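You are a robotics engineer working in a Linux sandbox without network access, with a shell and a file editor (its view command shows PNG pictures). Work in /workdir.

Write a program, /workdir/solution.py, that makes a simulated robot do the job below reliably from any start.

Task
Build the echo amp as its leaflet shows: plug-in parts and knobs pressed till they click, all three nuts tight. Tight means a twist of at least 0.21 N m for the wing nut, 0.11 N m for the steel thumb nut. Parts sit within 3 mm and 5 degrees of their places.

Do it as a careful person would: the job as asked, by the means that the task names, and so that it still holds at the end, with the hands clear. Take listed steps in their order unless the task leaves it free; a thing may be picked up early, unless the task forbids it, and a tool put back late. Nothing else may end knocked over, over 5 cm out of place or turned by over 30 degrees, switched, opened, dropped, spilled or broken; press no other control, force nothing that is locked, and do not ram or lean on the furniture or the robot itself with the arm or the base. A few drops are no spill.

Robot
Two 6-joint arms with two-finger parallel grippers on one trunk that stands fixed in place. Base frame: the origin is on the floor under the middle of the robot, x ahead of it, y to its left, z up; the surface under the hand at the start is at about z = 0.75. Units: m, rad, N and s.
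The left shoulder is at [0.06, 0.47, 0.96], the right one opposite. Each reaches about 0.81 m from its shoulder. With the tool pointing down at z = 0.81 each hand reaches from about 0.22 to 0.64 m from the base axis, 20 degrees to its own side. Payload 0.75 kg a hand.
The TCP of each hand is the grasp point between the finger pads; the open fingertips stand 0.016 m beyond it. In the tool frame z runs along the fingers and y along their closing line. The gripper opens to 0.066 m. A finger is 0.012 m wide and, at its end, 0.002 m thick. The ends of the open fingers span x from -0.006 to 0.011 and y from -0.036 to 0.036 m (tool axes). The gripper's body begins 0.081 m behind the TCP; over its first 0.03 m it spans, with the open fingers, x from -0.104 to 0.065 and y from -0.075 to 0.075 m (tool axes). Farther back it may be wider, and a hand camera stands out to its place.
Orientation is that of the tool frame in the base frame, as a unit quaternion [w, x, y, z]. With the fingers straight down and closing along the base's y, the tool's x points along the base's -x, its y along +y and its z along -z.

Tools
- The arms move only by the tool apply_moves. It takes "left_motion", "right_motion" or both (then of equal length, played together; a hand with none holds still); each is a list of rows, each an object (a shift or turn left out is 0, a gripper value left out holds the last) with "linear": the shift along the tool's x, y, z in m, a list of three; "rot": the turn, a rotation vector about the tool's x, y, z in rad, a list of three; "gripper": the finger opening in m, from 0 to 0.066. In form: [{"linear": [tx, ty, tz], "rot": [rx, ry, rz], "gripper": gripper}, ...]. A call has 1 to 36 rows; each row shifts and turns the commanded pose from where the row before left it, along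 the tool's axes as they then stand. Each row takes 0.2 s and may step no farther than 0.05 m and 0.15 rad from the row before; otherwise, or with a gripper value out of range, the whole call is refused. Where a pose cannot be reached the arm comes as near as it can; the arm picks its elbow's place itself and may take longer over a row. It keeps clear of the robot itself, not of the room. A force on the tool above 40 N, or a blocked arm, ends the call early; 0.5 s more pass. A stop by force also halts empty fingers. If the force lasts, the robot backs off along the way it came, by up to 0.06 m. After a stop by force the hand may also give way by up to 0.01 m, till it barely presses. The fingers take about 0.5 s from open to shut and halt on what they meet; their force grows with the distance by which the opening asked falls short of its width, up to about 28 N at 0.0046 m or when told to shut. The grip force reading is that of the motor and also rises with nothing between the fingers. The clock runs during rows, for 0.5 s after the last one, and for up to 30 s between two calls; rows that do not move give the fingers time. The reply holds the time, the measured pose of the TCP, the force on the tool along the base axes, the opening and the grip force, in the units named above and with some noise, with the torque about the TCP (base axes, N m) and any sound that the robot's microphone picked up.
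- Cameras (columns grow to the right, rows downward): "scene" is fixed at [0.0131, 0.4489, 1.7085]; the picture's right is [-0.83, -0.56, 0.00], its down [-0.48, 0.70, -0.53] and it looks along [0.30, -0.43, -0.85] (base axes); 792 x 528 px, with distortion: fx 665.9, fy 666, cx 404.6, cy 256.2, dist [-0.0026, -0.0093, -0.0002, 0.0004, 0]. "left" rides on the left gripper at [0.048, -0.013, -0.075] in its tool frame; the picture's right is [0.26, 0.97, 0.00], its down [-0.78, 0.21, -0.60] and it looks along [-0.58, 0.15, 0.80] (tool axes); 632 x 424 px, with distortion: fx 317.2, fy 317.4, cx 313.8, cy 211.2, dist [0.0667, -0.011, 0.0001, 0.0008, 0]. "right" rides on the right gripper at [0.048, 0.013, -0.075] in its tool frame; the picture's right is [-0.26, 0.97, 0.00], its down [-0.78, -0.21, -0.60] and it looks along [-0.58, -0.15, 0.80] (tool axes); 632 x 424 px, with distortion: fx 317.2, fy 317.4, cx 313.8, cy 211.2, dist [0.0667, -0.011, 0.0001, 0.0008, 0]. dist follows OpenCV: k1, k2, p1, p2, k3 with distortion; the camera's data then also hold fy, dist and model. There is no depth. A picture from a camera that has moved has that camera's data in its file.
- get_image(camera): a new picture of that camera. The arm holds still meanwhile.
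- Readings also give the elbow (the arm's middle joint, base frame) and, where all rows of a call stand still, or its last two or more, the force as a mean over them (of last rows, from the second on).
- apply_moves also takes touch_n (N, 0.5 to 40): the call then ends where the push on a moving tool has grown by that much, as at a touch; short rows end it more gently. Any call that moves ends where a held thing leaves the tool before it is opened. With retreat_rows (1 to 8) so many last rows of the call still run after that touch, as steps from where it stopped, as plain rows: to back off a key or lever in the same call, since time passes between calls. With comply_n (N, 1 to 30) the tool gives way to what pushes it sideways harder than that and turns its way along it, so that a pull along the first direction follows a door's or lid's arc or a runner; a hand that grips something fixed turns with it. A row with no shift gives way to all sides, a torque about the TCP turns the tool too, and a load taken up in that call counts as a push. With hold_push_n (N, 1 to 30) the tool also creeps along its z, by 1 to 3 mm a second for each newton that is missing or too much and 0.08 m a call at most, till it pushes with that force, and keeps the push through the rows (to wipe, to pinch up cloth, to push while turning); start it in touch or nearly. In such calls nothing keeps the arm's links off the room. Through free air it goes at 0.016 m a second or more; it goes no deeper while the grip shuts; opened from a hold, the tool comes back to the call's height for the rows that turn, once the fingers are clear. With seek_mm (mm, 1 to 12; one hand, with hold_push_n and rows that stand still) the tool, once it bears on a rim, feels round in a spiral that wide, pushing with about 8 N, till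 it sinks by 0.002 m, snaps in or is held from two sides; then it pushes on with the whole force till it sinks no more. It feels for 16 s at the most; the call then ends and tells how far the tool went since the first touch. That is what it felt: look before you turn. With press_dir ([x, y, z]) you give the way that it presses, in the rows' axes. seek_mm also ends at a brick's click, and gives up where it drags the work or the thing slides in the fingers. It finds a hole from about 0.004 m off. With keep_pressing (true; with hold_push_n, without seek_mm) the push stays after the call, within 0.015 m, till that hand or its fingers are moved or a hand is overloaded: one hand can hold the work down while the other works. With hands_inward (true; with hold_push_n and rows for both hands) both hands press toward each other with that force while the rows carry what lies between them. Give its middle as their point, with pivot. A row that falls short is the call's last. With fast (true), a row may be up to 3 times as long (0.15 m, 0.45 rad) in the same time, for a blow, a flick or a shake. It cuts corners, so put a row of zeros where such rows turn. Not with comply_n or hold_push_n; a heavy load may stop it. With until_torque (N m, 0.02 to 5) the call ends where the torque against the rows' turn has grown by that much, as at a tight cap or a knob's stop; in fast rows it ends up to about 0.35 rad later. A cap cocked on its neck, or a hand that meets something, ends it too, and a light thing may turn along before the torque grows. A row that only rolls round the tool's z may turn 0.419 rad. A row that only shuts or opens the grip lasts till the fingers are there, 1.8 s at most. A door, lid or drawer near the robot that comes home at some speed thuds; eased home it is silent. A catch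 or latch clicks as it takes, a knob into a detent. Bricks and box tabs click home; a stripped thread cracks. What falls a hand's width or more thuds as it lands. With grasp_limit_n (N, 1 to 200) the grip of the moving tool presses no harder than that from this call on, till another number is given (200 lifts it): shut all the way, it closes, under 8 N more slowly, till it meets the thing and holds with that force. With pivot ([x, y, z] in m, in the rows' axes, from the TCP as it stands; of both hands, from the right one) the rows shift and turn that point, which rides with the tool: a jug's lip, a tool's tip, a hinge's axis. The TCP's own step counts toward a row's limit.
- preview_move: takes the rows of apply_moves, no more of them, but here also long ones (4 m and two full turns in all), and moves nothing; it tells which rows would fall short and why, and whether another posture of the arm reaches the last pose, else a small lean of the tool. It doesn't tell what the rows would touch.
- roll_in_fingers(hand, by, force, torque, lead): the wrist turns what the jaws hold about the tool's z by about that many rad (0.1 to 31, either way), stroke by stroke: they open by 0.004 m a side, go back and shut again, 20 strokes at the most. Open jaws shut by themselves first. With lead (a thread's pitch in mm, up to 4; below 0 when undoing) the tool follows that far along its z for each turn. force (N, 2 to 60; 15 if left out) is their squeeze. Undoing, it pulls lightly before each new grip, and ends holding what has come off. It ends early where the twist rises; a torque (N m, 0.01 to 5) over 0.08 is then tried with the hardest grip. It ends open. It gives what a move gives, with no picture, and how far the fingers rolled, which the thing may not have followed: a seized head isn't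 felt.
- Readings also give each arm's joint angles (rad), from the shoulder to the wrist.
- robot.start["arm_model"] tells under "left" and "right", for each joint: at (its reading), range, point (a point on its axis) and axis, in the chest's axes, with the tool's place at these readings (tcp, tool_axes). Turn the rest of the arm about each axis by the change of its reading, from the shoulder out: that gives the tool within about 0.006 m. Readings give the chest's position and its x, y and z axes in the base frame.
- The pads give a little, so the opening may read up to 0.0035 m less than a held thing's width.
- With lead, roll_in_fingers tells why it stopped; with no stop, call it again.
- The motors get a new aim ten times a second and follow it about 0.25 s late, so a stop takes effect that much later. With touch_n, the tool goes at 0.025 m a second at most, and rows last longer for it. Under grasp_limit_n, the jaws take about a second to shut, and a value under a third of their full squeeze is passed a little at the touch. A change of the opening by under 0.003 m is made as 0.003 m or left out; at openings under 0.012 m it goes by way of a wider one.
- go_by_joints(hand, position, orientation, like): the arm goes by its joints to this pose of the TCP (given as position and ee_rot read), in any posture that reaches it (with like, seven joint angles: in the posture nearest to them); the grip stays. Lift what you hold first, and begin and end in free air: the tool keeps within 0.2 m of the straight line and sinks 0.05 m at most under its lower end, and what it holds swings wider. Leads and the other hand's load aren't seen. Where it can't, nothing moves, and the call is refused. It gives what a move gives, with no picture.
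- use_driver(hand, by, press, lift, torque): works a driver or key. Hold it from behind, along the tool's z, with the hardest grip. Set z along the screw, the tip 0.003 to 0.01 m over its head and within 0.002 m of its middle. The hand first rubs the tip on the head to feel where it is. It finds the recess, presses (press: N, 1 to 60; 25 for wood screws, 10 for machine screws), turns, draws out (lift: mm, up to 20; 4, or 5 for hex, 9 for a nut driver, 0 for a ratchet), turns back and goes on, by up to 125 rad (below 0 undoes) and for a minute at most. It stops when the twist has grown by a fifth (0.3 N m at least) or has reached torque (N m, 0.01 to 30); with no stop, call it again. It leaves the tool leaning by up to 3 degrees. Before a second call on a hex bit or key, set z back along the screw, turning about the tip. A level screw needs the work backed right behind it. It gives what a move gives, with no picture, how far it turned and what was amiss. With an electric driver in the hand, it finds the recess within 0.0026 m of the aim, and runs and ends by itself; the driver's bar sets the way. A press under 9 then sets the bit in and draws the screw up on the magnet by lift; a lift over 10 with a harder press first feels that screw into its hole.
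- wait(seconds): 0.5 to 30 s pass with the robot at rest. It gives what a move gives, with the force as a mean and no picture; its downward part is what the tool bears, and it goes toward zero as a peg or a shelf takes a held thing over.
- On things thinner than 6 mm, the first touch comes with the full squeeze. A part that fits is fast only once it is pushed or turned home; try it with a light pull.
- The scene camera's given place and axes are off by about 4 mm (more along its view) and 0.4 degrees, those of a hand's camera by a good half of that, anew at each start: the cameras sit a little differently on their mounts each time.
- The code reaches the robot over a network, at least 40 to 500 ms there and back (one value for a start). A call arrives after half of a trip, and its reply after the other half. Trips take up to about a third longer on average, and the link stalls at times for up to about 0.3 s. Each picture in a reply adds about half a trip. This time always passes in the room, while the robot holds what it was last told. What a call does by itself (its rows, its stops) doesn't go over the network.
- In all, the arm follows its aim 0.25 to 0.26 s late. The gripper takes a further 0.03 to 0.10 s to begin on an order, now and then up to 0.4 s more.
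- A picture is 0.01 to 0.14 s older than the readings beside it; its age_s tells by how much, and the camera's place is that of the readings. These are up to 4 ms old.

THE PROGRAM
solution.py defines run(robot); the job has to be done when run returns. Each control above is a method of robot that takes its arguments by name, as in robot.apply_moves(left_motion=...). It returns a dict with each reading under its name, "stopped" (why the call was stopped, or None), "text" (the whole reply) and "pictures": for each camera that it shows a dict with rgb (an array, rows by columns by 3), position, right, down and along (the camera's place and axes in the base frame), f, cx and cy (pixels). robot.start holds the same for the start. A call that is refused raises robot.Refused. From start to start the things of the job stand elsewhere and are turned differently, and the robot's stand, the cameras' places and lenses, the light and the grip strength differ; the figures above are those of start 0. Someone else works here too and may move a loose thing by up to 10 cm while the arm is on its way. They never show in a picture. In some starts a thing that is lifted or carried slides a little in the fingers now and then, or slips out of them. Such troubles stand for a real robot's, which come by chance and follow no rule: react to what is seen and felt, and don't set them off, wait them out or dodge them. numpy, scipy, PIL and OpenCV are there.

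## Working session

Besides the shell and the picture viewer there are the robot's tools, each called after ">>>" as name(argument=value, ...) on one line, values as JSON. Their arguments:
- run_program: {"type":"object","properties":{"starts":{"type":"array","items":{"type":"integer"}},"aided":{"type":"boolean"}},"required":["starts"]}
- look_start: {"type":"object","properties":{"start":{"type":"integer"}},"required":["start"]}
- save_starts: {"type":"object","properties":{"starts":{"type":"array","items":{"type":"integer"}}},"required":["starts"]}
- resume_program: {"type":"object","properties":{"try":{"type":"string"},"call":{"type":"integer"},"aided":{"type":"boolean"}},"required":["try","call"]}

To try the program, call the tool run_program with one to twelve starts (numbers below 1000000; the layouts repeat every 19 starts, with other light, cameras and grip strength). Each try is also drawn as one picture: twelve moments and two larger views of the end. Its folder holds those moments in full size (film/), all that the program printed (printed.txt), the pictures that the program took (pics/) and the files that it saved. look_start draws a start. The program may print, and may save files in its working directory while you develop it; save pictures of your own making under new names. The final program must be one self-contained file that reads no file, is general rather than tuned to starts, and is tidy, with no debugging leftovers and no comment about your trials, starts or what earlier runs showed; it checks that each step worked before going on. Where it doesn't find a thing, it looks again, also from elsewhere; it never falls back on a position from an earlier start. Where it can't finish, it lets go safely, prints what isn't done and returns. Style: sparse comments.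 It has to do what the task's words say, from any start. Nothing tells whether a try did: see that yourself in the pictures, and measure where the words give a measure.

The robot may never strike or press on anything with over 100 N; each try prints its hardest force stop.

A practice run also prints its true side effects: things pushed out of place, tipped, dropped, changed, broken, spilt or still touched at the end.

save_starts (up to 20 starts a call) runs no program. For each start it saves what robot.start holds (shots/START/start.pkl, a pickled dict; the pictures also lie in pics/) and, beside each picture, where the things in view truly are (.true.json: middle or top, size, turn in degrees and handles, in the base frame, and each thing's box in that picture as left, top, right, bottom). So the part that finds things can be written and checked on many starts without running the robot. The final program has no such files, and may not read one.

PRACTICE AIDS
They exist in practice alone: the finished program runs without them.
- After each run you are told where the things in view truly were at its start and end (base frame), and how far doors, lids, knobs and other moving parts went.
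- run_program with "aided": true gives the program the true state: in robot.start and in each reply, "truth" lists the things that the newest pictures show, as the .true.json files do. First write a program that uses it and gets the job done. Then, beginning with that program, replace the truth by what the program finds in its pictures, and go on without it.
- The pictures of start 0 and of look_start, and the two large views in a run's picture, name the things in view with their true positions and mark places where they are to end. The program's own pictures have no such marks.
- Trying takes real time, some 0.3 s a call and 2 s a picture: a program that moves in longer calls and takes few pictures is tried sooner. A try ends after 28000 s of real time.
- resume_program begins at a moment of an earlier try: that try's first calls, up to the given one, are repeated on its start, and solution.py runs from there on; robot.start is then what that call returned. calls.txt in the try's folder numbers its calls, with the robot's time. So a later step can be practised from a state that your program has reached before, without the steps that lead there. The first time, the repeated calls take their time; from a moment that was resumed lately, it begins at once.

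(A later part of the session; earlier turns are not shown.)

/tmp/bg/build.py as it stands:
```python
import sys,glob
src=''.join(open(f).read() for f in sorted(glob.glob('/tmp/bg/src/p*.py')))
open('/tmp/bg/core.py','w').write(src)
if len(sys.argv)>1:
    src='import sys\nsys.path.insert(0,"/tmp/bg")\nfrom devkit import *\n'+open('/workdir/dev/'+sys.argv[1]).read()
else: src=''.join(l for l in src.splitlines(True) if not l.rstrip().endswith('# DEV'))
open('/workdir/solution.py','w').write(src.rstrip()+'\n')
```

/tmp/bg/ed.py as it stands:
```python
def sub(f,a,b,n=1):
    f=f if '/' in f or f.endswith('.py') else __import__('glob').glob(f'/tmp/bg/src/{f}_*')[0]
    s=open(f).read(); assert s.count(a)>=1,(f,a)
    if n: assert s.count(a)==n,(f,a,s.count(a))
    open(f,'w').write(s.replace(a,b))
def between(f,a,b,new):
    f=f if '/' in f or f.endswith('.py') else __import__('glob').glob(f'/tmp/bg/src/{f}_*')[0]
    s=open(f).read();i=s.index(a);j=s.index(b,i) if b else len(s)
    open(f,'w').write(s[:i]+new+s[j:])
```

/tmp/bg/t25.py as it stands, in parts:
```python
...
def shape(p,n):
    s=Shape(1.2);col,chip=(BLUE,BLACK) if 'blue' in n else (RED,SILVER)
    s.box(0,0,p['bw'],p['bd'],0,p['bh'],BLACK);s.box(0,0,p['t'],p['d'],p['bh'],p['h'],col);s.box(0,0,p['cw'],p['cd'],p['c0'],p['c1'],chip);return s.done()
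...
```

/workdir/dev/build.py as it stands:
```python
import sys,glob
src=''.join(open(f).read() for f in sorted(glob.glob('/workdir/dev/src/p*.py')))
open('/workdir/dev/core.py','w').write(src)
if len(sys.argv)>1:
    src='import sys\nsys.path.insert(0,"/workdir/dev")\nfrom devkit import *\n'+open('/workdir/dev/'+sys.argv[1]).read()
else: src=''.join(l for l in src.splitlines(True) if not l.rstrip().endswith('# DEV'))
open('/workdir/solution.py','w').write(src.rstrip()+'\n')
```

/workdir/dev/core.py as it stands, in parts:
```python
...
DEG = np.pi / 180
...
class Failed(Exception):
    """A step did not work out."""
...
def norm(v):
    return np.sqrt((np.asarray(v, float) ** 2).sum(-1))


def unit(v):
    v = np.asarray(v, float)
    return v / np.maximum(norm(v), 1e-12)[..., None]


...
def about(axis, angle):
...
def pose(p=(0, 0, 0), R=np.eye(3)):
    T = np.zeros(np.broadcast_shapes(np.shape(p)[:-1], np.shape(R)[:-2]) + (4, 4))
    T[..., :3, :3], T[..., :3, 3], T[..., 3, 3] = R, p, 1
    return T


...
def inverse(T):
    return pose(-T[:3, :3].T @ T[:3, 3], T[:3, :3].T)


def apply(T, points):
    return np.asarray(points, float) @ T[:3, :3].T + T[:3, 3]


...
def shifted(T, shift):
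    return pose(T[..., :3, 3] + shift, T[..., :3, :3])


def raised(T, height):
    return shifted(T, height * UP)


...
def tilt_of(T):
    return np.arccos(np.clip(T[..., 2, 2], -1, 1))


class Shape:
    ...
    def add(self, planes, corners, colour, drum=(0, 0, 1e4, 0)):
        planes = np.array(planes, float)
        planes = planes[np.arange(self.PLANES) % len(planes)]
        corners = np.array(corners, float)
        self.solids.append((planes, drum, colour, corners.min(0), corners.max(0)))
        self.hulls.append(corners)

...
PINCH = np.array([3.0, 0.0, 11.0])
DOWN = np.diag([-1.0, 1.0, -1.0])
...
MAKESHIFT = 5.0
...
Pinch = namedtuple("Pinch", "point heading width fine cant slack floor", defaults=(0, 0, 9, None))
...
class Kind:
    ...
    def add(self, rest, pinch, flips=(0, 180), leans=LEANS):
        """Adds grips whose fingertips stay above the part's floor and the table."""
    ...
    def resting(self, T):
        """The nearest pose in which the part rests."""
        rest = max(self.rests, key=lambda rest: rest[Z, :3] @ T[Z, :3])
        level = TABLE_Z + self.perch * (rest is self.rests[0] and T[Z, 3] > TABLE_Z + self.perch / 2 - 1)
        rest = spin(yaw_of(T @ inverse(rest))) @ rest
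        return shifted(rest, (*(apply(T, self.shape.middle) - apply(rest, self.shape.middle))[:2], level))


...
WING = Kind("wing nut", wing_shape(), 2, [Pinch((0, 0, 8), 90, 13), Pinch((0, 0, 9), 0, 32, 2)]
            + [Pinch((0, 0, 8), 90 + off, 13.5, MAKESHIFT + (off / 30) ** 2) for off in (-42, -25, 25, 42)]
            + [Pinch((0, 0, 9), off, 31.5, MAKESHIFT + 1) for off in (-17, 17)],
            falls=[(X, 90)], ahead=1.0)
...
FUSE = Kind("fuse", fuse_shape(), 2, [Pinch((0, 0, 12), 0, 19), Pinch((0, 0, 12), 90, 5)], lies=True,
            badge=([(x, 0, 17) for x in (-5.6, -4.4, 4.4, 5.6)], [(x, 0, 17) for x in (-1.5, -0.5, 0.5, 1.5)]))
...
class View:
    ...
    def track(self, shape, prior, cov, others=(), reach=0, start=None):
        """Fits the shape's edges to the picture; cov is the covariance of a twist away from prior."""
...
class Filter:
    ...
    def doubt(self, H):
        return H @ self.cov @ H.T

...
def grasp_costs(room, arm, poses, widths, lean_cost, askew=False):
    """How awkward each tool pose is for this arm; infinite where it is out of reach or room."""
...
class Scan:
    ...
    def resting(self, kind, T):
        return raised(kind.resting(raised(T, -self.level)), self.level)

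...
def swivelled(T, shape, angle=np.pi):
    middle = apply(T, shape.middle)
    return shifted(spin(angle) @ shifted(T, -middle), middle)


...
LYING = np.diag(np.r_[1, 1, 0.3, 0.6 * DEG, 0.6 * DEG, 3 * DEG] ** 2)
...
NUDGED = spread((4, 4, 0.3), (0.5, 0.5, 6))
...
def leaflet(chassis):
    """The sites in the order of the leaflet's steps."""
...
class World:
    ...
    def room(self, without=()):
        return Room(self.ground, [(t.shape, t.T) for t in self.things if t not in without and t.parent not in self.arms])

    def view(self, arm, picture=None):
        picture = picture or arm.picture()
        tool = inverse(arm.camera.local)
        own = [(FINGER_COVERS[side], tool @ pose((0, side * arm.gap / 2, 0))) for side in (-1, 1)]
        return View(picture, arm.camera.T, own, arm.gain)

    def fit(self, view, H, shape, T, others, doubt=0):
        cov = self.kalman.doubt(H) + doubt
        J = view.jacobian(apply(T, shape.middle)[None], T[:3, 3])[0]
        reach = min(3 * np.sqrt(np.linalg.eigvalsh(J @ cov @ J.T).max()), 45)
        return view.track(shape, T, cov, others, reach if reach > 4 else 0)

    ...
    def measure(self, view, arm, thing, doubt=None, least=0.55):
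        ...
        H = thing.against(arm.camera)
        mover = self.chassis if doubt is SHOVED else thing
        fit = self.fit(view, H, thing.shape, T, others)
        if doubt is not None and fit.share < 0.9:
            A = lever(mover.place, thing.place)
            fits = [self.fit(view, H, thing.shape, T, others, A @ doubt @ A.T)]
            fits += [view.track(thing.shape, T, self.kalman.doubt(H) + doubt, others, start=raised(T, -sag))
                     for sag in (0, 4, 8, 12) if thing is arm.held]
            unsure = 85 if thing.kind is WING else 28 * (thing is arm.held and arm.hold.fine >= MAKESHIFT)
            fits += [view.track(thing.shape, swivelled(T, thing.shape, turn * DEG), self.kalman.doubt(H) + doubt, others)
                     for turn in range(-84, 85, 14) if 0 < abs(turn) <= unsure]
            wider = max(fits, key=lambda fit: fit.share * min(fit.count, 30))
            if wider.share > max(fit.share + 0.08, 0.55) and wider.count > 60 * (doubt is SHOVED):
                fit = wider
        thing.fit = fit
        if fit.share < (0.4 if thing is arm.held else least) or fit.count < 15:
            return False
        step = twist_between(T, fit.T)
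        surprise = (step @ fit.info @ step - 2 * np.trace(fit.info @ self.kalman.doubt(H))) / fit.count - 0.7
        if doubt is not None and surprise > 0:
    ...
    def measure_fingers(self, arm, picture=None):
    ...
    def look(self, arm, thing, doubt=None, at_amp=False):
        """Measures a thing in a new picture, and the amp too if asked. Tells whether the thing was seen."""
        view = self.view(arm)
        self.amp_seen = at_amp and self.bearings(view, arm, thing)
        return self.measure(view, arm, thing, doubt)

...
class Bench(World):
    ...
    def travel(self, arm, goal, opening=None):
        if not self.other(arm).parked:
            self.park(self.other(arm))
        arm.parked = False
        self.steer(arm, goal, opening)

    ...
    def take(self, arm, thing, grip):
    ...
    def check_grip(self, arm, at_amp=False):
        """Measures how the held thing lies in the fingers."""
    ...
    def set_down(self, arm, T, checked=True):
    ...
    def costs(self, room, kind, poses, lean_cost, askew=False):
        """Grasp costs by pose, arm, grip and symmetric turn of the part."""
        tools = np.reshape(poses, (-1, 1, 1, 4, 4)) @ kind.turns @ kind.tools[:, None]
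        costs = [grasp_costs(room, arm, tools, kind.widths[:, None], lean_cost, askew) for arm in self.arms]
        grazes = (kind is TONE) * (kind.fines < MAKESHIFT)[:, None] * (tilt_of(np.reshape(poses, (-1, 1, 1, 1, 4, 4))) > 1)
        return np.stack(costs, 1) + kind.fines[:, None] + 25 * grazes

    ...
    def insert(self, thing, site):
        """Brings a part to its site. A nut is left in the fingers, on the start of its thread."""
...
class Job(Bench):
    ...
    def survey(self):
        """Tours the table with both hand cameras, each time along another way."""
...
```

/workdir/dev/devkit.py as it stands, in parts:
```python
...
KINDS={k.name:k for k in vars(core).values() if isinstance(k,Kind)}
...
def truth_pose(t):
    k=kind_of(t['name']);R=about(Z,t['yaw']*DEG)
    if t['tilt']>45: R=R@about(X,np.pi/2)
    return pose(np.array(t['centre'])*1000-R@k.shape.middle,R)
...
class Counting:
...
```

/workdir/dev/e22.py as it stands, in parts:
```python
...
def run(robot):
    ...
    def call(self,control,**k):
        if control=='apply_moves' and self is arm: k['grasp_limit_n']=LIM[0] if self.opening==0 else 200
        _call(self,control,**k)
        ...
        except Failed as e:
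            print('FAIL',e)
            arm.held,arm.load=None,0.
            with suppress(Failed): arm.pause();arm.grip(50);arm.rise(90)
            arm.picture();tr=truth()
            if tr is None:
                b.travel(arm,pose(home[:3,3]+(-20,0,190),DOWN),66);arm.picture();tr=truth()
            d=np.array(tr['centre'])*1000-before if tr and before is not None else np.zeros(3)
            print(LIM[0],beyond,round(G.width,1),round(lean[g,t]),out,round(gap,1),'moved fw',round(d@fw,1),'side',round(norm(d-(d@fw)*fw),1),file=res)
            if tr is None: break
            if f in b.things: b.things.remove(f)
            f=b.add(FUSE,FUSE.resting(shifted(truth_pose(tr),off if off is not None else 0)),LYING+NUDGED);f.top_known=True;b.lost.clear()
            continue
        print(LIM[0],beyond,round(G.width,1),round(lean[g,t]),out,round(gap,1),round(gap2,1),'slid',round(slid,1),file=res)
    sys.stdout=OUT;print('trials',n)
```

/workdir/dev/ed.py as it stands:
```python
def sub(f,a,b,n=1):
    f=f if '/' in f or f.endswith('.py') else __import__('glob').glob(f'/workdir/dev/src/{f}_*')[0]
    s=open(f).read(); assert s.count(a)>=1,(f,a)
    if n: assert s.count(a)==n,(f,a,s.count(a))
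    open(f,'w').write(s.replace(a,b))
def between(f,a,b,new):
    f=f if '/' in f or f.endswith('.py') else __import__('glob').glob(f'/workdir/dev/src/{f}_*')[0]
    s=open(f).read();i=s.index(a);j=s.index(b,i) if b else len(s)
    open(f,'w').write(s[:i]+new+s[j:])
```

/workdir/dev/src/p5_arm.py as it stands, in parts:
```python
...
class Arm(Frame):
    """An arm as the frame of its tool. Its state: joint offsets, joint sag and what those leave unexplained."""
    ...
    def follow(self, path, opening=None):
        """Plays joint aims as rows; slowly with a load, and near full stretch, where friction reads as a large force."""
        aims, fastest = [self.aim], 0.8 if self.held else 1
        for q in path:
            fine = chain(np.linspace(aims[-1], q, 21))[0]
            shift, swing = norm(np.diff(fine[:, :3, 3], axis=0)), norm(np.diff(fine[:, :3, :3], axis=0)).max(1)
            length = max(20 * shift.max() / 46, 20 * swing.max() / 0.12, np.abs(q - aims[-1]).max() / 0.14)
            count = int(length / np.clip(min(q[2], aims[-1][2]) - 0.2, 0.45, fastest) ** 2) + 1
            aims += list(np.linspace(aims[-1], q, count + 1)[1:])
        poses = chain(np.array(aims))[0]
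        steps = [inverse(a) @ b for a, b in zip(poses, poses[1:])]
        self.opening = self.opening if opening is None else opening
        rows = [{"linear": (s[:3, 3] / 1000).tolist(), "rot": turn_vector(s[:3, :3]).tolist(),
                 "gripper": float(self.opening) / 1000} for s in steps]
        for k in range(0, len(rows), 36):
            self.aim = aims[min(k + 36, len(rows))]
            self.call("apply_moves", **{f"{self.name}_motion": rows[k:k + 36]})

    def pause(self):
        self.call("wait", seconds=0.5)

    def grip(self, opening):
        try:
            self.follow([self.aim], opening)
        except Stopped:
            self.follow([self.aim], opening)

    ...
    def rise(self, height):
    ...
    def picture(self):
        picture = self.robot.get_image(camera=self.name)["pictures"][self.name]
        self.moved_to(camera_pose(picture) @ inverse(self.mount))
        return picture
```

View /tmp/a.png

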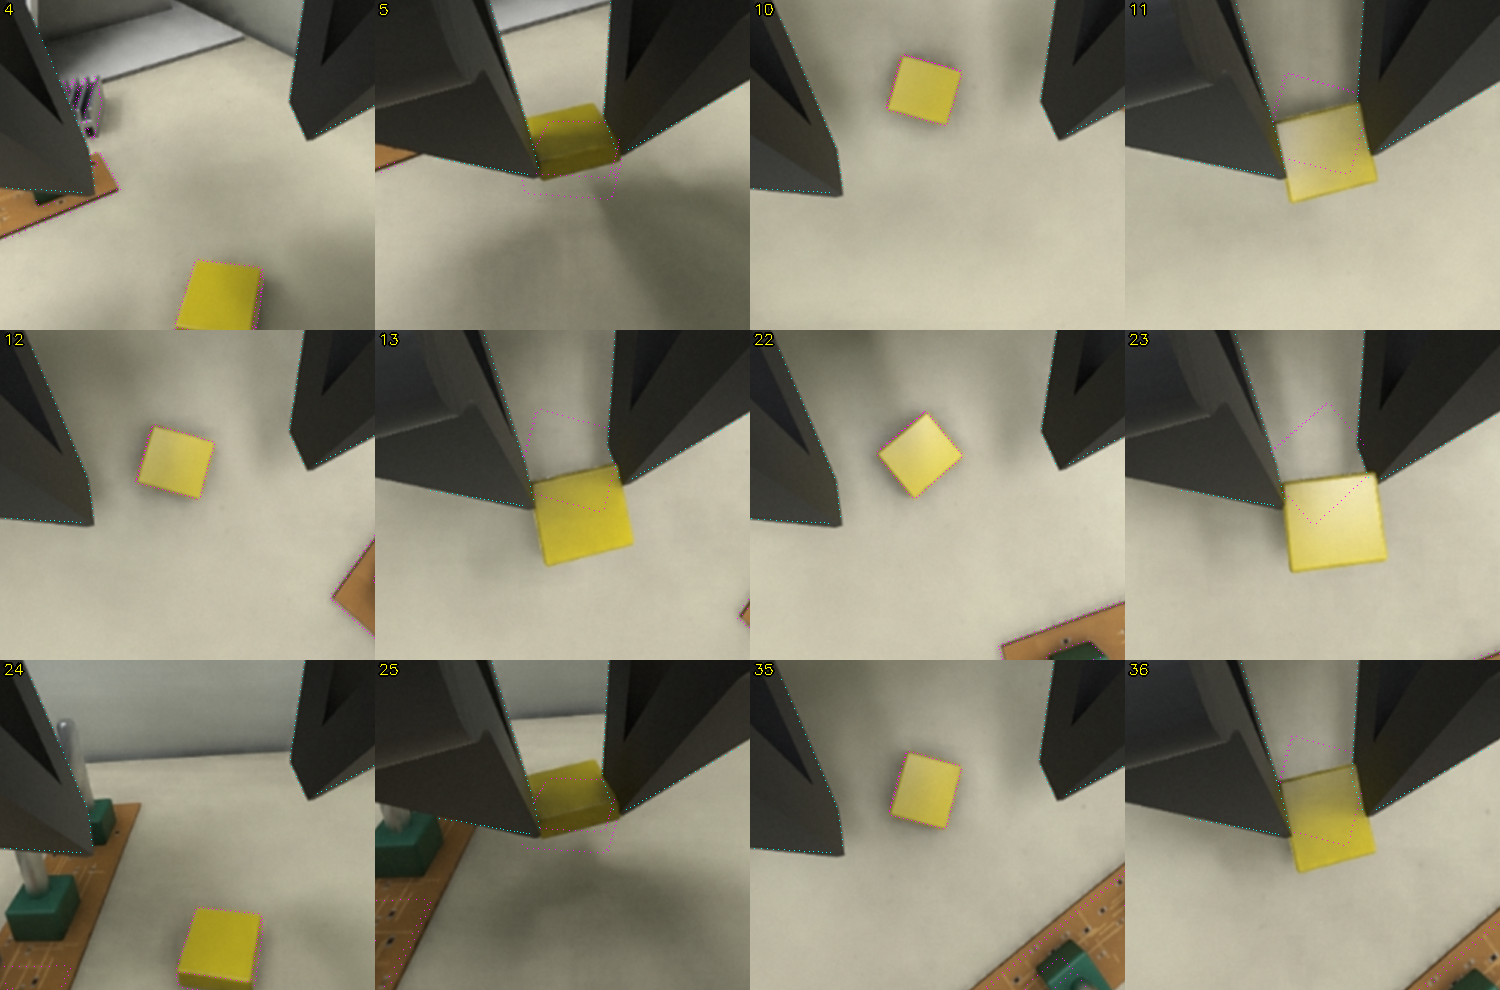

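```bash
cd /workdir/dev; cat > t55.py <<'E'
import sys,glob,re;sys.path.insert(0,'/workdir/dev')
from devkit import *
rows=[]
for d in sorted(glob.glob('/workdir/runs/06[0-9]_*')):
    try: L=open(d+'/log.txt').read().split('\n')
    except: continue
    s=int(d.split('start')[1])
    for i,l in enumerate(L):
        m=re.search(r'PLAN (.*) (left|right) grip (\d+) ([\d.]+) tilt (-?\d+) at (\[.*?\]) stop (.*)',l)
        if m:
            k=KINDS[m[1]];g=int(m[3])
            if g<len(k.fines) and k.fines[g]>=MAKESHIFT and abs(k.widths[g]-float(m[4]))<.01:
                nxt=next((x for x in L[i+1:] if 'PLAN' in x or 'FAIL' in x or 'rouble' in x),'')
                rows.append((s%19,d.split('/')[-1],m[1],m[2],round(float(m[4]),1),m[5],m[6],nxt[:70]))
for r in sorted(rows): print(*r)
E
python3 t55.py; cat src/p6_room.py | sed -n 55,143p
```

```text
3 067_start250 fuse right 24.6 32 [ 675. -235.  752.] FAIL Failed('the fuse is not in the fingers as it was') check_grip:198
3 069_start269 fuse right 24.6 40 [ 675. -234.  752.] FAIL Failed('the grip missed the fuse') take:2014 < lift:2233 < fetch:
4 065_start213 wing nut left 13.5 32 [579. 220. 750.] PLAN wing nut left grip 0 13.0 tilt 0 at [322. 179. 750.] stop None 0.
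4 066_start232 wing nut left 13.5 32 [578. 221. 750.] PLAN wing nut left grip 0 13.0 tilt 0 at [324. 180. 750.] stop None 0.
7 067_start254 fuse right 24.6 40 [ 696. -254.  752.] PLAN fuse right grip 23 19.0 tilt 40 at [ 403. -337.  752.] stop (arra
7 069_start273 fuse right 23.9 40 [ 696. -253.  753.] PLAN fuse right grip 23 19.0 tilt 40 at [ 404. -337.  752.] stop (arra
14 063_start128 tone board left 6.0 25 [357. -46. 763.] FAIL Failed('the tone board did not stay as it was set down') lose:160
14 067_start242 relay left 23.8 16 [560. 105. 750.] PLAN relay left grip 0 15.0 tilt 0 at [370. 249. 750.] stop None 0.0
16 064_start206 wing nut left 13.5 40 [622. 194. 750.] PLAN wing nut left grip 0 13.0 tilt 0 at [390. 280. 750.] stop (array(
16 066_start225 wing nut left 31.5 32 [622. 194. 750.] PLAN hood left grip 0 9 tilt 0 at [465. 142. 750.] stop (array([500., 
16 067_start244 fuse right 24.6 40 [ 609. -294.  752.] FAIL Overloaded('stopped (right hand): the force on the tool passed it
16 067_start244 wing nut left 31.5 32 [622. 193. 750.] FAIL Failed('the wing nut is not where it was') lose:1621 < check:1955
16 069_start263 fuse right 23.9 40 [ 609. -295.  753.] FAIL Failed('the fuse is not in the fingers as it was') check_grip:202
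16 069_start263 wing nut left 31.5 32 [623. 193. 750.] FAIL Stopped('stopped in row 26 (left hand): the held thing left the t
        return tuple(np.clip((points[..., k] - cls.CORNER[k] + 0.5).astype(np.int32), 0, cls.SIZE[k] - 1) for k in (X, Y))

    def above(self, poses, points, margin):
        """For each pose, how far the lowest of its points stays above the map."""
        batches = (placed(np.float32(poses[k:k + 200]), np.float32(points)) for k in range(0, len(poses), 200))
        return np.concatenate([(batch[..., Z] - self.maps[margin][self.cells(batch)]).min(1) for batch in batches])

    def clearance(self, poses, opening, margins):
        """For each tool pose, how far the hand could still sink."""
        least = self.above(poses, BODY_POINTS, margins[2]) - margins[2]
        for side in (-1, 1):
            fingers = shifted(poses, side * np.reshape(opening, (-1, 1)) / 2 * poses[:, :3, Y])
            for points, margin, spare in ((TIP_POINTS, margins[0], -1.5), (SHANK_POINTS, margins[1], margins[1])):
                least = np.minimum(least, self.above(fingers, points * (1, side, 1), margin) - spare)
        return least

    def free_radius(self, points):
        """How far these points are from the nearest thing or table edge."""
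        return self.radii[self.cells(points)]

    def opening(self, T, grip):
        """The widest handy opening for a grip with the tool at T."""
        for slack, margins in ((9, EASY), (7, EASY), (5, EASY), (5, TIGHT), (4, TIGHT), (3, TIGHT)):
            opening = opening_for(grip.width, min(slack, grip.slack))
            if self.clearance(T[None], opening, margins)[0] >= 0:
                break
        return opening


def opening_for(width, slack):
    return np.minimum(66.0, width + 2 * slack)


def grasp_costs(room, arm, poses, widths, lean_cost, askew=False):
    """How awkward each tool pose is for this arm; infinite where it is out of reach or room."""
    shape, poses = poses.shape[:-2], poses.reshape(-1, 4, 4)
    widths, lean = np.broadcast_to(widths, shape).ravel(), np.pi - tilt_of(poses)
    cost = np.full(len(poses), np.inf)
    cant = np.maximum(np.abs(poses[:, Z, Y]) - 0.15, 0)
    left = np.nonzero((lean < 56 * DEG) & (cant <= 0.45 * askew))[0]
    left = left[(poses[left, X, :3] @ BODY_CORNERS.T).min(1) + poses[left, X, 3] > TRUNK_X + 25]
    spare = np.minimum(arm.spare_reach(poses[left]), arm.spare_reach(raised(poses[left], 40)) + 2)
    left, spare = left[spare > 14], spare[spare > 14]
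    cost[left] = lean_cost * (lean[left] / (16 * DEG)) ** 2 + 2 * np.maximum(1 - spare / 50, 0) ** 2 + 20 * cant[left]
    for slack, margins, fine in ((7, EASY, 1.0), (4, EASY, 2.0), (3, TIGHT, np.inf)):
        if len(left):
            left = left[room.clearance(poses[left], opening_for(widths[left], slack), margins) < 0]
            cost[left] += fine
    return cost.reshape(shape)


def hoisted(arm, T, height, drawn_in, least_x):
    """T lifted to a height and drawn toward the shoulder as far as the reach asks, or farther, but kept off the trunk."""
    T = raised(T, max(height - T[Z, 3], 0))
    wrist = apply(T, (0, 0, -HAND_LENGTH)) - arm.shoulder
    most = np.sqrt(max((STRETCH - 22) ** 2 - wrist[Z] ** 2, 1)) - drawn_in
    T = shifted(T, -np.r_[unit(wrist[:2]), 0] * max(norm(wrist[:2]) - most, 0))
    return shifted(T, (max(least_x - T[X, 3], 0), 0, 0))


def route(room, arm, goal, opening, cargo):
    """Joint angles that lead to the goal over everything; cargo holds points of what the hand carries."""
    start, best = arm.T, (-np.inf, None)
    ways = itertools.product((825, 855, 890, 930, 980, 1040), (0, 60, 130, 200), (0, 60, 130, 200), (0, TRUNK_X + 150))
    for height, first_in, last_in, least_x in sorted(ways, key=lambda way: way[0] + sum(way[1:]) / 4):
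        A, B = hoisted(arm, start, height, first_in, least_x), hoisted(arm, goal, height, last_in, least_x)
        if min(arm.spare_reach(A), arm.spare_reach(B)) < -10:
            continue
        a, b = arm.joints(A), arm.joints(B)
        path = arm.line(start, A) + list(np.linspace(a, b, int(np.abs(b - a).max() / 0.04) + 2)) + arm.line(B, goal)
        poses = shifted(chain(np.array(path) + arm.bend(a))[0], arm.shoulder)
        away = np.minimum(*(np.maximum(norm((poses - end)[:, :2, 3]), 100 * norm((poses - end)[:, :3, :3]).max(1))
                            for end in (start, goal)))
        off_table = len(cargo) and poses[:, X, 3].min() < min(start[X, 3], goal[X, 3], TABLE_EDGE + 20) - 8
        spare = -5.0 if off_table else np.inf
        for chosen, margins, rise in ((away > 20, WIDE, 22), ((away > 6) & (away <= 20), EASY, 8)):
            if chosen.any() and spare > best[0]:
                spare = min(spare, room.clearance(poses[chosen], opening, margins).min() - rise)
                if len(cargo):
                    spare = min(spare, room.above(poses[chosen], cargo, margins[1]).min() - rise)
        if spare > best[0]:
            best = spare, arm.line(start, A, 40) + [a, b] + arm.line(B, goal, 40)
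        if spare > 0:
            break
    if best[0] < -15:
        raise Failed("no free way for the arm")
    return best[1]
```

```bash
cd /workdir/dev; cat > e23.py <<'E'
import random
def run(robot):
    sys.stdout=open('log.txt','w',buffering=1)
    rng=random.Random(int(robot.start['pictures']['scene']['rgb'].sum()))
    b=Job(Counting(robot));Job.keep=lambda *a:None
    for arm in b.arms: b.measure_fingers(arm,robot.start['pictures'][arm.name])
    b.survey();b.sites=leaflet(b.chassis)
    arm=b.arms[1];home=one(b,FUSE).T;LIM=[200];res=open('res.txt','w',buffering=1)
    home=shifted(home,0)
    _call=Arm.call
    def call(self,control,**k):
        if control=='apply_moves' and self is arm: k['grasp_limit_n']=LIM[0] if self.opening==0 else 200
        _call(self,control,**k)
    Arm.call=call
    def truth():
        for t in b.robot.truth or []:
            if 'fuse' in t['name']: return t
    heads=[]
    n0=len(FUSE.grips)
    for h in (12,-12,18,-18,36,-36,42,-42,48,-48,72,-72,78,-78):
        k=len(FUSE.grips)
        FUSE.add(FUSE.rests[1],Pinch(FUSE.shape.middle,h,np.abs(about(Z,h*DEG)[X,:2])@(18.8,17),MAKESHIFT),leans=(32,-32,40,-40))
        heads+=[h]*(len(FUSE.grips)-k)
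    FUSE.tools,FUSE.widths,FUSE.fines,_=(np.array(c) for c in zip(*FUSE.grips))
    heads=np.r_[np.zeros(n0),heads]
    t0=time.time();off=None;n=0
    for n in range(80):
        if time.time()-t0>900: break
        try:
            f=one(b,FUSE);room=b.room([f]);c=b.costs(room,FUSE,f.T,.0)[0][1]
        except Exception as e: break
        P=f.T@FUSE.turns[None]@FUSE.tools[:,None];lean=180-tilt_of(P)/DEG
        ok=np.argwhere(np.isfinite(c)&(heads!=0)[:,None]&(lean>30)&(lean<42)&(c<6.5))
        if not len(ok): print('none');break
        g,t=ok[rng.randrange(len(ok))];f.local=f.local@FUSE.turns[t];G=FUSE.grips[g]
        LIM[0]=rng.choice([200,6])
        T=f.T@G.T;fw=unit(T[:3,Z]*(1,1,0));sgn=int(np.sign(T[2,X]))
        before=None;out='ok';gap=-1;slid=-1;seen='-';gap2=-1;chk='-'
        try:
            b.travel(arm,raised(f.T@G.T,42),45);b.look(arm,f,NUDGED);before=np.array(truth()['centre'])*1000;off=f.middle-before
            out='miss';b.take(arm,f,G);gap=arm.gap;p0=arm.place
            out='lift';arm.rise(20);arm.picture();tr=truth()
            d=np.array(tr['centre'])*1000-before-(arm.place-p0);seen=f'd {d@fw:.1f} {d[2]:.1f}'
            if d[2]<-12: raise Failed('left behind')
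            try: b.check_grip(arm);chk='chk'
            except Failed: chk='NOchk'
            slid=norm(apply(f.local@G.T,PINCH)-PINCH)
            out='carry';room=b.room([f])
            poses=np.array([swivelled(home,f.shape,a) for a in np.arange(0,6.28,.1)])
            poses=np.array([FUSE.resting(p) if (p[2,:3]@f.T[2,:3])>0 else FUSE.resting(p@FUSE.turns[1]) for p in poses])
            cs=grasp_costs(room,arm,poses@inverse(f.local),G.width,0.3)
            k=rng.choice(list(np.nonzero(cs<=cs.min()+1.5)[0]))
            b.travel(arm,shifted(raised(arm.T,40),(-30,30,0)));b.travel(arm,raised(poses[k]@inverse(f.local),25));gap2=arm.gap
            if gap2<10: raise Failed('lost')
            out='down';b.set_down(arm,poses[k],False);out='ok'
        except Exception as e:
            print('FAIL',repr(e))
            try:
                arm.held,arm.load=None,0.
                with suppress(Failed): arm.pause();arm.grip(50);arm.rise(90)
                arm.picture();tr=truth()
                if tr is None:
                    b.travel(arm,pose(home[:3,3]+(-20,0,190),DOWN),66);arm.picture();tr=truth()
            except Exception as e: tr=None
            d=np.array(tr['centre'])*1000-before if tr and before is not None else np.zeros(3)
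            print(abs(heads[g]),LIM[0],round(lean[g,t])*sgn,out,round(gap,1),round(gap2,1),seen,chk,round(slid,1),'moved fw',round(d@fw,1),'side',round(norm(d-(d@fw)*fw),1),file=res)
            if tr is None or tr['centre'][2]<.74: break
            if f in b.things: b.things.remove(f)
            f=b.add(FUSE,FUSE.resting(shifted(truth_pose(tr),off if off is not None else 0)),LYING+NUDGED);f.top_known=True;b.lost.clear()
            continue
        print(abs(heads[g]),LIM[0],round(lean[g,t])*sgn,out,round(gap,1),round(gap2,1),seen,chk,round(slid,1),file=res)
    sys.stdout=OUT;print('trials',n)
E
cat > _p.py <<'E'
from ed import *
sub('p8','''            unsure = 85 if thing.kind is WING else 28 * (thing is arm.held and arm.hold.fine >= MAKESHIFT)
            fits += [view.track(thing.shape, swivelled(T, thing.shape, turn * DEG), self.kalman.doubt(H) + doubt, others)
                     for turn in range(-84, 85, 14) if 0 < abs(turn) <= unsure]
''','''            if thing.kind is WING:
                fits += [view.track(thing.shape, swivelled(T, thing.shape, turn * DEG), self.kalman.doubt(H) + doubt, others)
                         for turn in range(-84, 85, 14) if turn]
            elif thing is arm.held and arm.hold.fine >= MAKESHIFT:
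                fits += [self.fit(view, H, thing.shape, swivelled(T, thing.shape, turn * DEG), others, doubt)
                         for turn in (-28, -14, 14, 28)]
''')
E
python3 _p.py; python3 build.py e23.py; cat src/p5_arm.py | sed -n 1,245p
```

```text
# ---------------------------------------------------------------- the arms

UPPER_ARM = np.array([59.55, 0.0, 300.0])
FOREARM, HAND_LENGTH = 300.0, 199.7
LOWEST = np.array([-3.0, -1.7, 0.0, -3.0, 0.1, -3.0])
HIGHEST = np.array([3.0, 1.2, 3.05, 3.0, 2.17, 3.0])
STRETCH = norm(UPPER_ARM) + FOREARM
WOBBLE = spread(0.25, 0.06)
HOP = 12.0
SWAY = 0.02
# A joint trails its aim by the sag, and by the friction band against its motion.
SAG = np.array([0, -18, -8, 0, 0, 0]) * 1e-3
BAND = np.array([2.5, 14, 9, 5, 5, 4]) * 1e-3
STIFFNESS = np.array([43, 265, 106, 10.4, 37, 10.4]) * 1e3


def chain(q):
    """Tool poses from the shoulder for joint angles (..., 6), with the joints' points and axes."""
    waist = about(Z, q[..., 0])
    fore = waist @ about(Y, q[..., 1] + q[..., 2])
    rolled = fore @ about(Z, q[..., 3])
    hand = rolled @ about(Y, q[..., 4]) @ about(Z, q[..., 5])
    elbow = waist @ about(Y, q[..., 1]) @ UPPER_ARM
    wrist = elbow + FOREARM * fore[..., Z]
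    points = np.stack([0 * elbow, 0 * elbow, elbow, wrist, wrist, wrist], -2)
    axes = np.stack([waist[..., Z], waist[..., Y], waist[..., Y], fore[..., Z], rolled[..., Y], hand[..., Z]], -2)
    return pose(wrist + HAND_LENGTH * hand[..., Z], hand), points, axes


def joints_for(T):
    """Joint angles for tool poses from the shoulder, and the reach to spare (below 0: out of reach)."""
    wrist = T[..., :3, 3] - HAND_LENGTH * T[..., :3, Z]
    upper, bend = norm(UPPER_ARM), np.arctan2(UPPER_ARM[X], UPPER_ARM[Z])
    elbow = np.arccos(np.clip((norm(wrist) ** 2 - upper ** 2 - FOREARM ** 2) / (2 * upper * FOREARM), -1, 1))
    waist = np.arctan2(wrist[..., Y], wrist[..., X])
    shoulder = np.arctan2(norm(wrist[..., :2]), wrist[..., Z]) - bend
    shoulder = shoulder - np.arctan2(FOREARM * np.sin(elbow), upper + FOREARM * np.cos(elbow))
    M = np.swapaxes(about(Z, waist) @ about(Y, shoulder + elbow + bend), -1, -2) @ T[..., :3, :3]
    q = np.stack([waist, shoulder, elbow + bend, np.arctan2(M[..., 1, 2], M[..., 0, 2]),
                  np.arccos(np.clip(M[..., 2, 2], -1, 1)), np.arctan2(M[..., 2, 1], -M[..., 2, 0])], -1)
    return q, np.minimum(STRETCH - norm(wrist), 200 * np.minimum(q - LOWEST, HIGHEST - q).min(-1))


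def camera_pose(picture):
    u, _, vt = np.linalg.svd(np.array([picture[k] for k in ("right", "down", "along")], float).T)
    return pose(1000 * np.array(picture["position"], float), u @ vt)


class Arm(Frame):
    """An arm as the frame of its tool. Its state: joint offsets, joint sag and what those leave unexplained."""

    def __init__(self, robot, kalman, name):
        self.robot, self.kalman, self.name, self.parent = robot, kalman, name, None
        start = robot.start
        model, chest = start["arm_model"][name], 1000 * np.array(start["chest position"])
        self.shoulder = 1000 * np.array(model["point"][1]) + chest.round()
        self.signs = np.array([-1, 1, 1, -1, 1, -1]) if name == "left" else np.ones(6)
        self.state = np.zeros(18)
        sag = np.array([0, 0.08, 0.2, 0.5, 0.5, 0]) * DEG
        self.slot = kalman.add(self, block_diag(np.eye(6) * (1.5 * DEG) ** 2, np.diag(sag ** 2), WOBBLE))
        self.held, self.hold, self.load, self.opening, self.heard, self.parked = None, None, 0.0, 66.0, "", False
        self.read, self.q, self.lead, self.offset, self.gain = None, None, np.zeros(6), np.zeros(6), np.ones(3, np.float32)
        self.take_in(start)
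        self.read = pose(1000 * np.array(model["tcp"]) + chest.round(), Rotation.from_matrix(
            np.array(model["tool_axes"]).T).as_matrix())
        self.mount = inverse(self.read) @ camera_pose(start["pictures"][name])
        self.aim = self.exact_joints()
        along = np.r_[self.mount[:3, Z], 0, 0, 0]
        self.camera = Frame(kalman, self, self.mount, spread(2.0, 0.25) + 3.5 ** 2 * np.outer(along, along))
        self.refresh()

    def take_in(self, reply):
        w, x, y, z = reply[f"{self.name}_ee_rot"]
        self.reply = reply
        self.q = np.array(reply[f"{self.name}_joint angles"])[[0, 1, 3, 4, 5, 6]] * self.signs
        self.gap = 1000 * reply[f"{self.name}_finger_gap"]
        self.force = np.array(reply[f"{self.name}_contact_force"])
        self.moved_to(pose(1000 * np.array(reply[f"{self.name}_position"]), Rotation.from_quat([x, y, z, w]).as_matrix()))

    def moved_to(self, read):
        if self.read is not None:
            step = twist_between(self.read, read)
            self.forget(norm(step[:3]) / 150 + norm(step[3:]) / 1.5)
        self.read = read
        self.refresh()

    def forget(self, amount):
        kept, last = np.exp(-amount), slice(self.slot.stop - 6, self.slot.stop)
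        self.state[12:] *= kept
        self.kalman.cov[last] *= kept
        self.kalman.cov[:, last] *= kept
        self.kalman.cov[last, last] += (1 - kept ** 2) * WOBBLE

    def torques(self, q):
        T, points, axes = chain(q)
        masses = [(points[2], 9, 2), (points[3], 6, 3), (apply(T, (-20, 0, -85)), 6, 6), (T[:3, 3], self.load, 6)]
        return sum(weight / 1000 * (axes * np.cross(at - points, -UP)).sum(1) * (np.arange(6) < carriers)
                   for at, weight, carriers in masses)

    def bend(self, q):
        return self.state[:6] + self.state[6:12] * self.torques(q)

    def twists(self, q):
        T, points, axes = chain(q)
        return np.c_[np.cross(axes, T[:3, 3] - points), axes].T

    def refresh(self):
        unread = inverse(chain(self.q)[0]) @ shifted(self.read, -self.shoulder)
        self.local = nudged(shifted(chain(self.q + self.bend(self.q))[0] @ unread, self.shoulder), self.state[12:])

    def jacobian(self):
        J, twists = np.zeros((6, len(self.kalman.cov))), self.twists(self.q + self.bend(self.q))
        J[:, self.slot] = np.c_[twists, twists * self.torques(self.q), np.eye(6)]
        return J

    def correct(self, step):
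        self.state += step
        self.refresh()

    def exact_joints(self):
        """The joint readings, made finer by the pose reading."""
        weight = np.r_[np.full(3, 1 / 0.04), np.full(3, 1 / 6e-4)]
        J = self.twists(self.q) * weight[:, None]
        miss = twist_between(shifted(chain(self.q)[0], self.shoulder), self.read) * weight
        return self.q + np.linalg.solve(J.T @ J + np.eye(6) / 3e-4 ** 2, J.T @ miss)

    def spare_reach(self, T):
        return joints_for(shifted(T, -self.shoulder))[1]

    def joints(self, T):
        """The joint readings at which the tool truly has this pose."""
        q = joints_for(shifted(nudged(T, -self.state[12:]), -self.shoulder))[0]
        return q - self.bend(q)

    def trail(self, motion):
        return SAG + BAND * np.tanh(motion / 0.006) + self.lean_on(self.load * UP, self.place)

    def call(self, control, **arguments):
        reply = getattr(self.robot, control)(**arguments)
        self.take_in(reply)
        self.heard += "".join(line for line in reply["text"].splitlines() if line.startswith("heard"))
        if reply["stopped"] or "out of reach" in reply["text"]:
            self.aim, self.lead = self.exact_joints(), np.zeros(6)
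        if reply["stopped"]:
            raise (Overloaded if "force" in reply["stopped"] else Stopped)(reply["stopped"])

    def follow(self, path, opening=None):
        """Plays joint aims as rows; slowly with a load, and near full stretch, where friction reads as a large force."""
        aims, fastest = [self.aim], 0.8 if self.held else 1
        for q in path:
            fine = chain(np.linspace(aims[-1], q, 21))[0]
            shift, swing = norm(np.diff(fine[:, :3, 3], axis=0)), norm(np.diff(fine[:, :3, :3], axis=0)).max(1)
            length = max(20 * shift.max() / 46, 20 * swing.max() / 0.12, np.abs(q - aims[-1]).max() / 0.14)
            count = int(length / np.clip(min(q[2], aims[-1][2]) - 0.2, 0.45, fastest) ** 2) + 1
            aims += list(np.linspace(aims[-1], q, count + 1)[1:])
        poses = chain(np.array(aims))[0]
        steps = [inverse(a) @ b for a, b in zip(poses, poses[1:])]
        self.opening = self.opening if opening is None else opening
        rows = [{"linear": (s[:3, 3] / 1000).tolist(), "rot": turn_vector(s[:3, :3]).tolist(),
                 "gripper": float(self.opening) / 1000} for s in steps]
        for k in range(0, len(rows), 36):
            self.aim = aims[min(k + 36, len(rows))]
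            self.call("apply_moves", **{f"{self.name}_motion": rows[k:k + 36]})

    def pause(self):
        self.call("wait", seconds=0.5)

    def grip(self, opening):
        try:
            self.follow([self.aim], opening)
        except Stopped:
            self.follow([self.aim], opening)

    def line(self, A, B, pace=25.0):
        """Joint angles along a straight way from one true pose to another."""
        step = twist_between(A, B)
        count = int(max(norm(step[:3]) / pace, norm(step[3:]) / 0.1)) + 1
        return [self.joints(nudged(A, step * (k + 1) / count)) for k in range(count)]

    def go(self, q):
        """One smooth move of the joints to these aims."""
        T = shifted(chain(q)[0], self.shoulder)
        x, y, z, w = Rotation.from_matrix(T[:3, :3]).as_quat()
        before, self.aim = self.aim, q
        try:
            self.call("go_by_joints", hand=self.name, position=(T[:3, 3] / 1000).tolist(),
                      orientation=[w, x, y, z], like=np.insert(q * self.signs, 2, 0).tolist())
        except self.robot.Refused:
            self.aim = before
            self.follow([q, q])

    def reach(self, T):
        q = self.joints(T)
        self.go(q + self.lead + self.trail(q - self.exact_joints()))

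    def land(self, T):
        """Comes down to T from a hop in which all joints move. They trail alike each time, so it learns."""
        q = self.joints(T)
        J = (lever(T[:3, 3], apply(T, PINCH)) @ self.twists(q))[:3]
        sway = np.r_[1, -np.linalg.solve(J[:, 1:4], J[:, 0]), 0, 2.5]
        size = self.held.shape.radius if self.held else 1
        up = self.joints(raised(T, HOP)) + SWAY * sway * min(1, 3.2 / np.abs(sway).max(), 80 / size)
        self.go(up + self.lead + self.trail(up - q))
        self.offset = self.lead + self.trail(q - up)
        self.go(q + self.offset)
        self.lead = np.clip(self.lead + 0.5 * np.clip(q - self.exact_joints(), -0.006, 0.006), -0.012, 0.012)

    def sink(self, depth):
        """Goes on straight down after a landing."""
        q = self.aim - self.offset
        self.go(joints_for(raised(chain(q)[0], -depth))[0] + self.offset)

    def lean_on(self, force, point):
        """Leads the joints so that the tool, where it stands, bears on this point with this force."""
        wrench = np.r_[force, np.cross(point - self.place, force)]
        return self.twists(self.q).T @ wrench / STIFFNESS

    def relax(self):
        self.go(self.exact_joints() + SAG)

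    def rise(self, height):
        start, short = self.T, 0.0
        for _ in range(int(height / 40) + 4):
            if self.place[Z] > start[Z, 3] + height - 3:
                return
            part = min(height, self.place[Z] - start[Z, 3] + 40)
            self.reach(raised(start, part + short))
            short = np.clip(short + start[Z, 3] + part - self.place[Z], 0, 15)

    def twist(self, angle, pace, limit=np.inf):
        """Rolls in steps, by this angle or up to a torque. The joint is a spring: its lag tells the torque at each step."""
        start, turned, torques = self.aim, 0.0, [0.0]
        angle = min(angle, HIGHEST[5] - start[5])
        while turned < angle and torques[-1] < limit:
            turned = min(turned + (pace if torques[-1] < 0.7 * limit else 0.13), angle)
            self.go(start + turned * np.eye(6)[5])
            torques.append((self.aim - self.exact_joints())[5] * STIFFNESS[5] / 1000)
        return np.array(torques[1:])

    def picture(self):
        picture = self.robot.get_image(camera=self.name)["pictures"][self.name]
        self.moved_to(camera_pose(picture) @ inverse(self.mount))
        return picture
```

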